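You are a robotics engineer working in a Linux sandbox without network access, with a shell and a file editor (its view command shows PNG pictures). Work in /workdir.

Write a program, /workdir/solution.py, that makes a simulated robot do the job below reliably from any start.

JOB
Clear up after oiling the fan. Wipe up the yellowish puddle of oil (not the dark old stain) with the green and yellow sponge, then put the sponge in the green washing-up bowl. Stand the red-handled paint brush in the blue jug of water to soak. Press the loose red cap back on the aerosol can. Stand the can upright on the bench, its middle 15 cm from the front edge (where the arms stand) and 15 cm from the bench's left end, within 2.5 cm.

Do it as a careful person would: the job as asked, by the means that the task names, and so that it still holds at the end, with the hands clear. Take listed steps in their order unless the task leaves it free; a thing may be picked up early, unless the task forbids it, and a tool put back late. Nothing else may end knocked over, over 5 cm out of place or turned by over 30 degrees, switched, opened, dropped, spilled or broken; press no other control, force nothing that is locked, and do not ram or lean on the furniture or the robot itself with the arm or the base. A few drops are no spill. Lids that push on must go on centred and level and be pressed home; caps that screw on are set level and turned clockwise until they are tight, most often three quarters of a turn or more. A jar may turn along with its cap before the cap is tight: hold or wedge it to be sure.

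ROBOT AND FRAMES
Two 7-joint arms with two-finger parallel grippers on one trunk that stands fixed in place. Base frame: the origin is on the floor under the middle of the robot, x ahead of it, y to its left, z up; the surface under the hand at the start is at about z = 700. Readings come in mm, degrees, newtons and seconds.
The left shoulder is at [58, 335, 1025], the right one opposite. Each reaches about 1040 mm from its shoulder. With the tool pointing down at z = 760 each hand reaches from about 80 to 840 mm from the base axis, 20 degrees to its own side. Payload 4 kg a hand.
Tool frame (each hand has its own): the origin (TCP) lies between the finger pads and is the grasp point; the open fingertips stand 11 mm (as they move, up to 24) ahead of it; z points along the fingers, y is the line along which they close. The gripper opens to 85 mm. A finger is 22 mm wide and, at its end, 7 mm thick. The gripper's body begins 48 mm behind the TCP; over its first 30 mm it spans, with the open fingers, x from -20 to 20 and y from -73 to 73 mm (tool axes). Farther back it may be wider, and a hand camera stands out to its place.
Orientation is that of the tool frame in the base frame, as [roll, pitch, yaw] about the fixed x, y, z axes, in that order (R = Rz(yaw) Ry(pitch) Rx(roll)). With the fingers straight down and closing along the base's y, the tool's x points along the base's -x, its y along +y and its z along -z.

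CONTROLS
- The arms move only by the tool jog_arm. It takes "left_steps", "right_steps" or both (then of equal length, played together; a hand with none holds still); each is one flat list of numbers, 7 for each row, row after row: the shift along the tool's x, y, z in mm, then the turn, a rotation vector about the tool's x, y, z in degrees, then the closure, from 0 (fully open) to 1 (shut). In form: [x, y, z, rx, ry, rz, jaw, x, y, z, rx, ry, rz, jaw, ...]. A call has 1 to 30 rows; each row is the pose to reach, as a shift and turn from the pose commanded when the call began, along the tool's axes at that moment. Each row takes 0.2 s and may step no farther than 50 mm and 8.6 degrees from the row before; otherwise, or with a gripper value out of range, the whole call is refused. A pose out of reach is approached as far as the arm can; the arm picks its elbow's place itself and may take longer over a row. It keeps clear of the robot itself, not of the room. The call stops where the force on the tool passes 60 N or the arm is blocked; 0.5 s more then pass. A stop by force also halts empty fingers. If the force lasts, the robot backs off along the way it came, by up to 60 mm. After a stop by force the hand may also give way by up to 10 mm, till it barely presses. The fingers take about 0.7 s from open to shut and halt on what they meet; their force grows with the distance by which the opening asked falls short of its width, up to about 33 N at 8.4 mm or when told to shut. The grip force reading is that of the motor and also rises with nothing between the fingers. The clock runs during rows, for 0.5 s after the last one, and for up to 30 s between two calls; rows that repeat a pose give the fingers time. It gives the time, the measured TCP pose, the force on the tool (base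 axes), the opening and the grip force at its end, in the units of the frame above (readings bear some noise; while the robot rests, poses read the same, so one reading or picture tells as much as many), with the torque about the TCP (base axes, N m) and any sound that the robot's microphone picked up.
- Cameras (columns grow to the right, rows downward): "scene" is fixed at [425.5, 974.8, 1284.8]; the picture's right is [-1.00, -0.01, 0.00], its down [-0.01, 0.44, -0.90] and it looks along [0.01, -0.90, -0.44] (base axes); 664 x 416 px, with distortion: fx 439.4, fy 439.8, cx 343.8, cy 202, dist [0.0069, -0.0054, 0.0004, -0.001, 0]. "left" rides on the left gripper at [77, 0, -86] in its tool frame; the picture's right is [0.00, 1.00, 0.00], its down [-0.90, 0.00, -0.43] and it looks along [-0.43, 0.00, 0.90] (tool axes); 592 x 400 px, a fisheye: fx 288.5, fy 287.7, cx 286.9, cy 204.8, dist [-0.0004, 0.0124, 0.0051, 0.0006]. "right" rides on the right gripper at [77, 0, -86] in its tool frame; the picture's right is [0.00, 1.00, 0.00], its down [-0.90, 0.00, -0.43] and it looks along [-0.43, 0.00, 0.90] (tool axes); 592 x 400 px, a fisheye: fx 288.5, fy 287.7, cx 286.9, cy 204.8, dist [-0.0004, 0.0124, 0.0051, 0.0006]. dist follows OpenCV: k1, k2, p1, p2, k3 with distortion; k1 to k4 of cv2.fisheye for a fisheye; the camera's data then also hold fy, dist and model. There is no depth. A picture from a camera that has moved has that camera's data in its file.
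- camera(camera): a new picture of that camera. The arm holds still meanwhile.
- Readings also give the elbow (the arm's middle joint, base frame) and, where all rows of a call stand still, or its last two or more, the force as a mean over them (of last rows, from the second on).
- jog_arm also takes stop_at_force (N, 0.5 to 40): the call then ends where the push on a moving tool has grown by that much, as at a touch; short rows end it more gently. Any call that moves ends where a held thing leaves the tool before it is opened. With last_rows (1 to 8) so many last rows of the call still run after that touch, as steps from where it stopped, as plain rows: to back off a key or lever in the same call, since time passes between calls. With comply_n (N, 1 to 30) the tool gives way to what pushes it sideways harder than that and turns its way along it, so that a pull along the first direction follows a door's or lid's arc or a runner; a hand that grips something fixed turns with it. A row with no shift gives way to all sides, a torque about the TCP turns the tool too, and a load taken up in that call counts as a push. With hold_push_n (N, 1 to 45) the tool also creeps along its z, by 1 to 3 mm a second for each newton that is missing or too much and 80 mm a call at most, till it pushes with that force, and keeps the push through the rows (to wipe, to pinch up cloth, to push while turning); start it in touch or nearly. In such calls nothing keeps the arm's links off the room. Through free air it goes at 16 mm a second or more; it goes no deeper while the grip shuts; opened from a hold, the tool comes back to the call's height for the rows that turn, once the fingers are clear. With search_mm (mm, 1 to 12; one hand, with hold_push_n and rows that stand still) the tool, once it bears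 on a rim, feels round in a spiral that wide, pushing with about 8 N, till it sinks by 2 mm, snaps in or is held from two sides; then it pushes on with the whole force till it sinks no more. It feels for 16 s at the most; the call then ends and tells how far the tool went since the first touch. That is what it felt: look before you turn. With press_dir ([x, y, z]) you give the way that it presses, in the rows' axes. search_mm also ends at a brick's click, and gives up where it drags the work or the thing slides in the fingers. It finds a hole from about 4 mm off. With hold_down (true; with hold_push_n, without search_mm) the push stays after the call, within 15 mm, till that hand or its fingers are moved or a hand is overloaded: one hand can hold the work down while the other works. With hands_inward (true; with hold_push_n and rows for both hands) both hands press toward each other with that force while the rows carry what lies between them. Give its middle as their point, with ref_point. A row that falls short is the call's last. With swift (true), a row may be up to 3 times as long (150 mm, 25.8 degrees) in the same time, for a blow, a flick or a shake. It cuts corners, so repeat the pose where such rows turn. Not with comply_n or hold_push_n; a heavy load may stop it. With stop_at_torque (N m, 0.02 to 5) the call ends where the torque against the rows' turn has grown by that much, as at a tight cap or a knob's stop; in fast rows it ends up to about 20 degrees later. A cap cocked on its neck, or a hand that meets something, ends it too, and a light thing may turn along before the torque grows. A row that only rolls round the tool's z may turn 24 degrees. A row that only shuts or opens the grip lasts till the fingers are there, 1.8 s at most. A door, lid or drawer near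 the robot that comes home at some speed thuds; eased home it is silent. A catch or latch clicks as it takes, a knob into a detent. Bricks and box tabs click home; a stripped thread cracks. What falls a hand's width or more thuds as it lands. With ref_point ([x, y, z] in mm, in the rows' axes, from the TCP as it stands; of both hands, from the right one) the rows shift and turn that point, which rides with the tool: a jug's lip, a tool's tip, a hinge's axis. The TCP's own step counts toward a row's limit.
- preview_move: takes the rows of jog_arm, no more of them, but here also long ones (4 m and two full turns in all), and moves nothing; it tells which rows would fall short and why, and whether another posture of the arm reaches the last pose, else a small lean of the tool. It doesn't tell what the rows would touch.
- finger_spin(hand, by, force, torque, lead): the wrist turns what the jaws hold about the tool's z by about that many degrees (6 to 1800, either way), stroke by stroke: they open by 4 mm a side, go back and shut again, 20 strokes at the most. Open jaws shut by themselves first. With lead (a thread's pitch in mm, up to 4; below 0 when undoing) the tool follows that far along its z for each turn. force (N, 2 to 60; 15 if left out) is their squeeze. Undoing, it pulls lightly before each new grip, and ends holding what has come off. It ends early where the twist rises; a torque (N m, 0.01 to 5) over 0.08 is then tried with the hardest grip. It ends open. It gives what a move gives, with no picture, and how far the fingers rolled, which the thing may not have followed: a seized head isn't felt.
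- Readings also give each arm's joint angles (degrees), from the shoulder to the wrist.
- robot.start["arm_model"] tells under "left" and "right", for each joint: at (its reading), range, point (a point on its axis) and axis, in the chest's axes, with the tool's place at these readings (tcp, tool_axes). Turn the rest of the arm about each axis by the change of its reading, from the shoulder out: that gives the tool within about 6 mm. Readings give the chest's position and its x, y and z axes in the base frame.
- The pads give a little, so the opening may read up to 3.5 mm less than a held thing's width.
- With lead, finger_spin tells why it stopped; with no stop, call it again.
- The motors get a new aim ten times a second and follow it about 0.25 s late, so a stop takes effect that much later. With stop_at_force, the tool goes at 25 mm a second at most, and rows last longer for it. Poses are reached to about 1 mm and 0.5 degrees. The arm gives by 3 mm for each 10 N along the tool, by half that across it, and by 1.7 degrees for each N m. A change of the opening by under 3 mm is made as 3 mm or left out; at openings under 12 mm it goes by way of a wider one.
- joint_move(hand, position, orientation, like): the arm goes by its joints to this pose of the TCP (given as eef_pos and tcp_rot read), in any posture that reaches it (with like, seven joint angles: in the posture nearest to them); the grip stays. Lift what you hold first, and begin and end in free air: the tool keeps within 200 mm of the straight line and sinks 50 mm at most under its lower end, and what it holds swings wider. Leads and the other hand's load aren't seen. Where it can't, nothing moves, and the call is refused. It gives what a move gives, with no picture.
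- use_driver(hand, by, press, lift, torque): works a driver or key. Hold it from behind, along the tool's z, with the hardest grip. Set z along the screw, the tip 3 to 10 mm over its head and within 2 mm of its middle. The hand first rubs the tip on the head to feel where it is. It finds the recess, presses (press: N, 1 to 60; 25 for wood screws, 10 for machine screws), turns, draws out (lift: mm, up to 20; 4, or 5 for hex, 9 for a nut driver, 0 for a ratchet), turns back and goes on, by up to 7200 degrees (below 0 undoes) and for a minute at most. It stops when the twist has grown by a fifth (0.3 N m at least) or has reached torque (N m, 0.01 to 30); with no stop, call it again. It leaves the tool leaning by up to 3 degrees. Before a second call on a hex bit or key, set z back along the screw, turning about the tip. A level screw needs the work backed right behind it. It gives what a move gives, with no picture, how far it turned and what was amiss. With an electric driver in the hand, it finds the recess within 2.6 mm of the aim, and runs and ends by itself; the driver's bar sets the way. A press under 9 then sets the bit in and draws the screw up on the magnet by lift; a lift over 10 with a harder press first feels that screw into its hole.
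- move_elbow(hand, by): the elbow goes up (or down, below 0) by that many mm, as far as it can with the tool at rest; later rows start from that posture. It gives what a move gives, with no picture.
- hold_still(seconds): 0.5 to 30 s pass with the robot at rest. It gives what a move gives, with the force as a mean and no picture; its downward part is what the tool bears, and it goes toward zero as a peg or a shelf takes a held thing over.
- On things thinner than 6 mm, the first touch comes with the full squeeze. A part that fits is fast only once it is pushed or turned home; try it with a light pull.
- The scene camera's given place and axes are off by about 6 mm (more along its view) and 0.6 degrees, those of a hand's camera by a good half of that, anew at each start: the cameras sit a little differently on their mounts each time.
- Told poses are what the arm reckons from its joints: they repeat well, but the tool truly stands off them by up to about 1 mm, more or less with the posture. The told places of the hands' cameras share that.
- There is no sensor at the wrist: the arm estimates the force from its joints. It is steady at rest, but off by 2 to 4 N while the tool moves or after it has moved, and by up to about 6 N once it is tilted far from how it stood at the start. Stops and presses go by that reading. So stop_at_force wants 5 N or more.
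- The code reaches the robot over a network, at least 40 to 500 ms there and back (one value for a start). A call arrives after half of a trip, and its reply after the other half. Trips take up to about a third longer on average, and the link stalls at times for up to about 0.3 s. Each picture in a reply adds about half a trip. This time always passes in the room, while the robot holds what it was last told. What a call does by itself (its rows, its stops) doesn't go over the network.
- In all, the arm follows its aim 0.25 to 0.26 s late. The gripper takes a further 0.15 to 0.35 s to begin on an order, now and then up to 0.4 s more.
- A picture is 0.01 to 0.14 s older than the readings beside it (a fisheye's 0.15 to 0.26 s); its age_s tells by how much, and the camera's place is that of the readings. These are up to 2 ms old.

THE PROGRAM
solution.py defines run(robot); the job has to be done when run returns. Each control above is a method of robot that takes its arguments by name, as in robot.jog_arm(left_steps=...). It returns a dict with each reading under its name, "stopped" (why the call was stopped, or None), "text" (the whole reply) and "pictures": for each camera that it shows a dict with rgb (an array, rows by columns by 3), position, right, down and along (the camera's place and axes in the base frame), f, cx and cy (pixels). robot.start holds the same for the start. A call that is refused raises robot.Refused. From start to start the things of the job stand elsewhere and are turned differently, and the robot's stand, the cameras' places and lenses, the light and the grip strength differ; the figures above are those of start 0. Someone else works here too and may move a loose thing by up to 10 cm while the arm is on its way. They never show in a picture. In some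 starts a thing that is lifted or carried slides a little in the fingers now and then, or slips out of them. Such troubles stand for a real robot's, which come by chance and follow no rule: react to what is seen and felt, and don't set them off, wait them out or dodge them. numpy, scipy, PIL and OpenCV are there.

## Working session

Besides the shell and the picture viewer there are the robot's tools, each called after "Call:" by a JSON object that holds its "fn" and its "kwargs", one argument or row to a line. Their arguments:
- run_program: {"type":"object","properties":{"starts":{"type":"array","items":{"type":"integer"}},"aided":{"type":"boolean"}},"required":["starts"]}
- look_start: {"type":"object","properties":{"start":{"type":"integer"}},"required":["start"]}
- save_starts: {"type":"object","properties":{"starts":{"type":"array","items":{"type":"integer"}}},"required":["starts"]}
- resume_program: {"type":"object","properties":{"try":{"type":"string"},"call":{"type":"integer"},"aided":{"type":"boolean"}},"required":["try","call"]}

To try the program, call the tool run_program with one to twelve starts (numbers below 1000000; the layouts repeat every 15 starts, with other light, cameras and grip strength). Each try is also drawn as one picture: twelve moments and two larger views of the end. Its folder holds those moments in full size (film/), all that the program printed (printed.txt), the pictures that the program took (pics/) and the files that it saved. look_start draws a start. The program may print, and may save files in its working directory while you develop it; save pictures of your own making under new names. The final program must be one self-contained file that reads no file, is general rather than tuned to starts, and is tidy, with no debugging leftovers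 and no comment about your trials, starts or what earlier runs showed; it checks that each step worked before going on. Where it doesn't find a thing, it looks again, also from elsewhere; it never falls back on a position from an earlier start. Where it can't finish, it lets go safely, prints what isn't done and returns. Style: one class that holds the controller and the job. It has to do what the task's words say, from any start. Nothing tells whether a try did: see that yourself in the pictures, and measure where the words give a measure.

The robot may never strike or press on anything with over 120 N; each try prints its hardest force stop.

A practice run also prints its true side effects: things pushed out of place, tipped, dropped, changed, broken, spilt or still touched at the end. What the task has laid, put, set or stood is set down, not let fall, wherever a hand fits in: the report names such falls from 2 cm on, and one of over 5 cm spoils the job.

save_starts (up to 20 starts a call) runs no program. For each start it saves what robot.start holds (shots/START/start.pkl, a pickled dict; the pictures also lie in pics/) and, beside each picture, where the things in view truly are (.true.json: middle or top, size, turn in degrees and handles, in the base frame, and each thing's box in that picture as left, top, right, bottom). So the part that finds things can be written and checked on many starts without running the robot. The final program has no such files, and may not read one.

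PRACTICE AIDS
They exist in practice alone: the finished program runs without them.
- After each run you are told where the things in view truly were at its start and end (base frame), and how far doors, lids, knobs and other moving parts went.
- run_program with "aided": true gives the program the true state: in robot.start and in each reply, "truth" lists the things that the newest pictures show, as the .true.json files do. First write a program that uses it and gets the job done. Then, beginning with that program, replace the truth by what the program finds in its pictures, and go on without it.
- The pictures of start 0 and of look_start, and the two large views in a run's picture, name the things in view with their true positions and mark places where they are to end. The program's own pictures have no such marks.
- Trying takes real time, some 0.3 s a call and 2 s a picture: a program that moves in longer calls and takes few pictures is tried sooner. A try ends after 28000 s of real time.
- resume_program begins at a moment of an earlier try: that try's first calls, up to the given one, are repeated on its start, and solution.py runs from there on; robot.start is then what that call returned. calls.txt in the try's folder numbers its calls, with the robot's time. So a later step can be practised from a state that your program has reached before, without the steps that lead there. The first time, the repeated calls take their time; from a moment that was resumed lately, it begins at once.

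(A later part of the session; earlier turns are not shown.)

View /tmp/m.png

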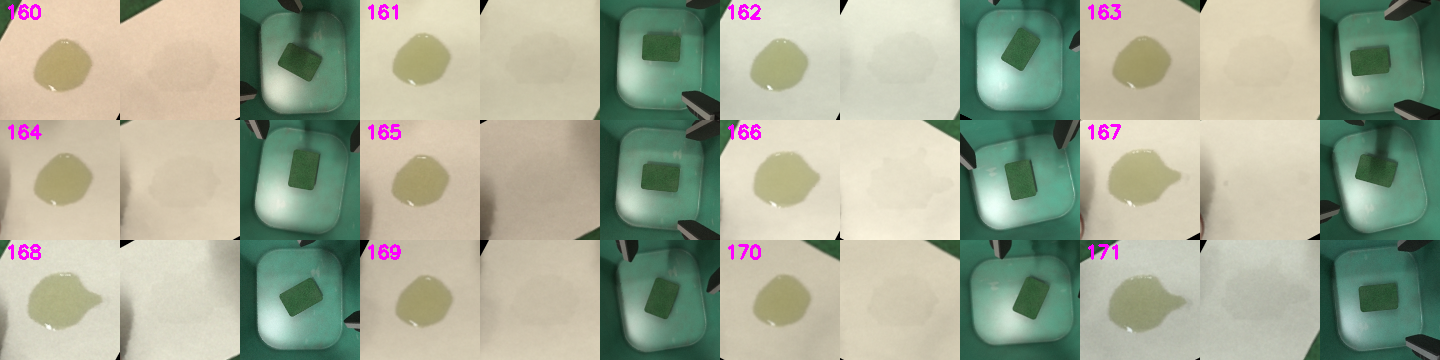

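View /tmp/m2.png

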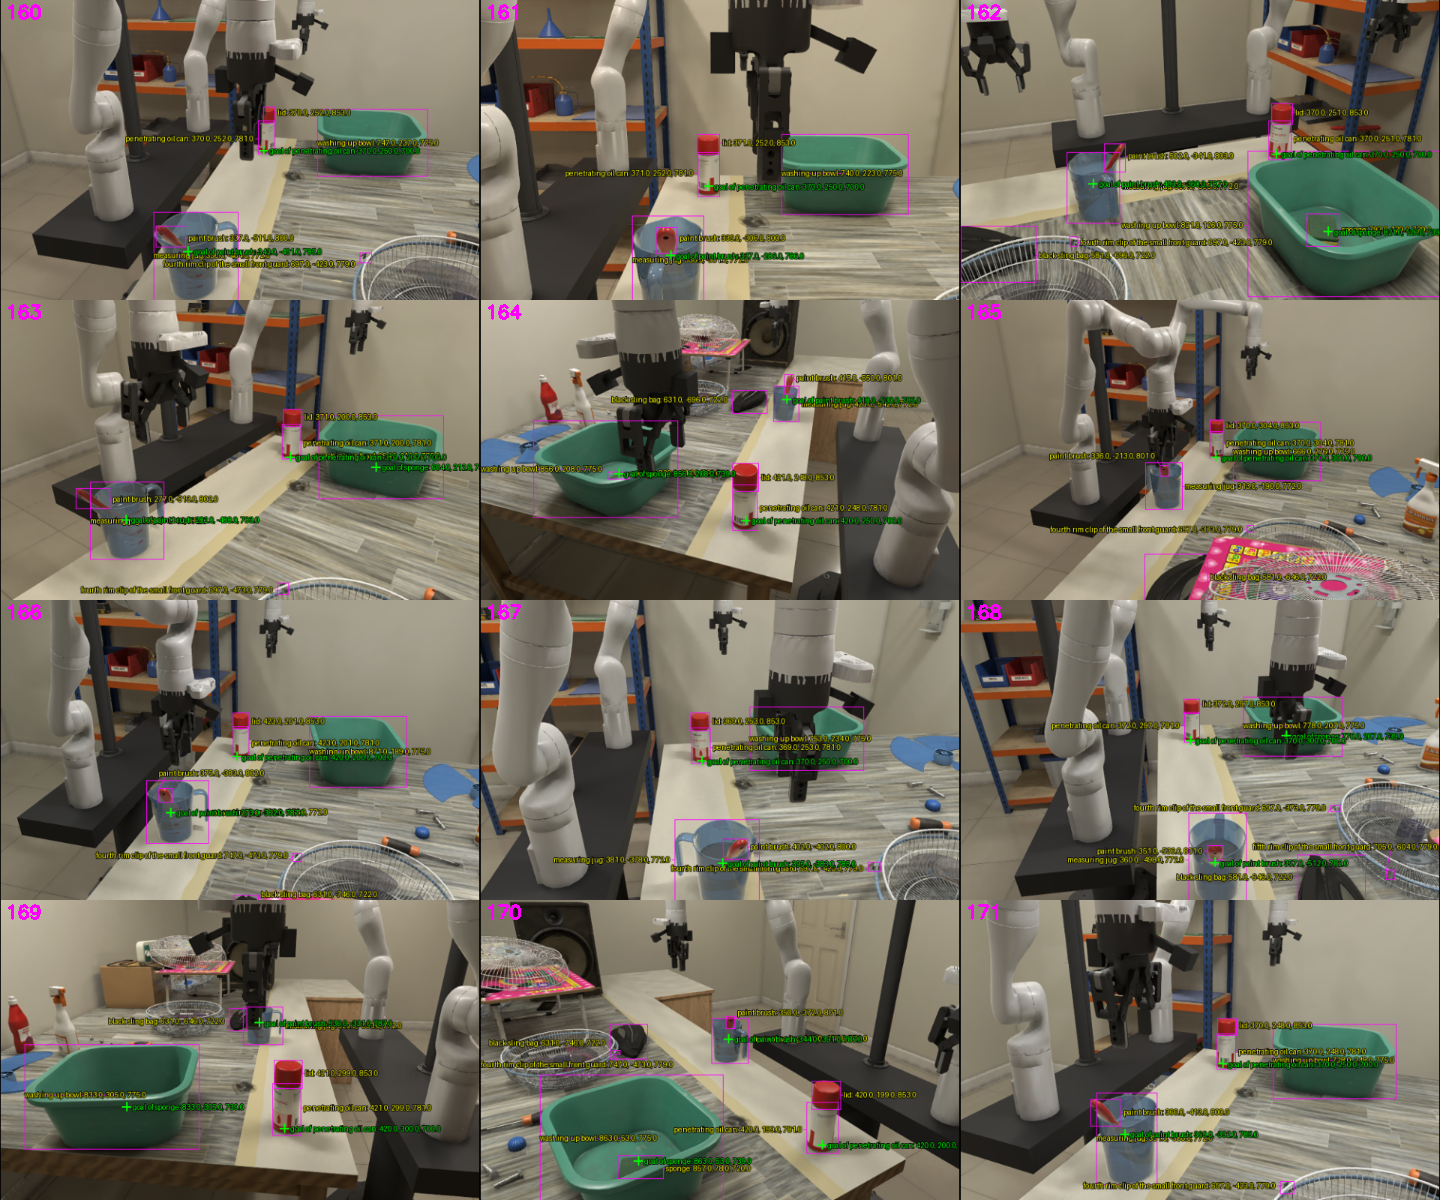

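View /tmp/m3.png

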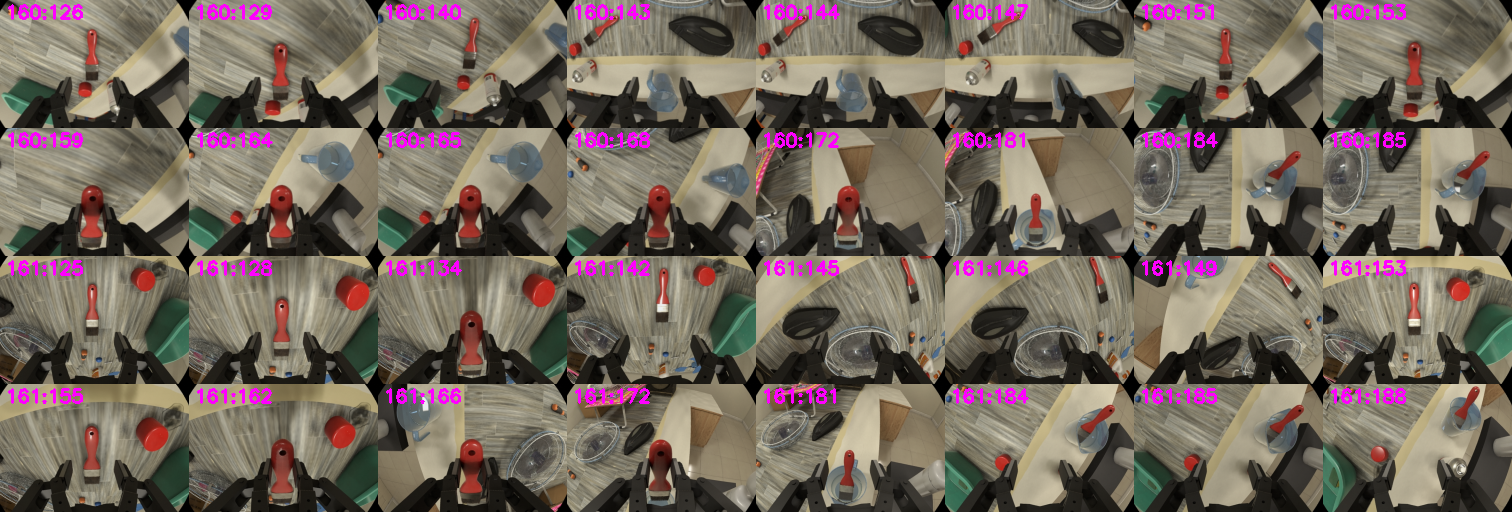

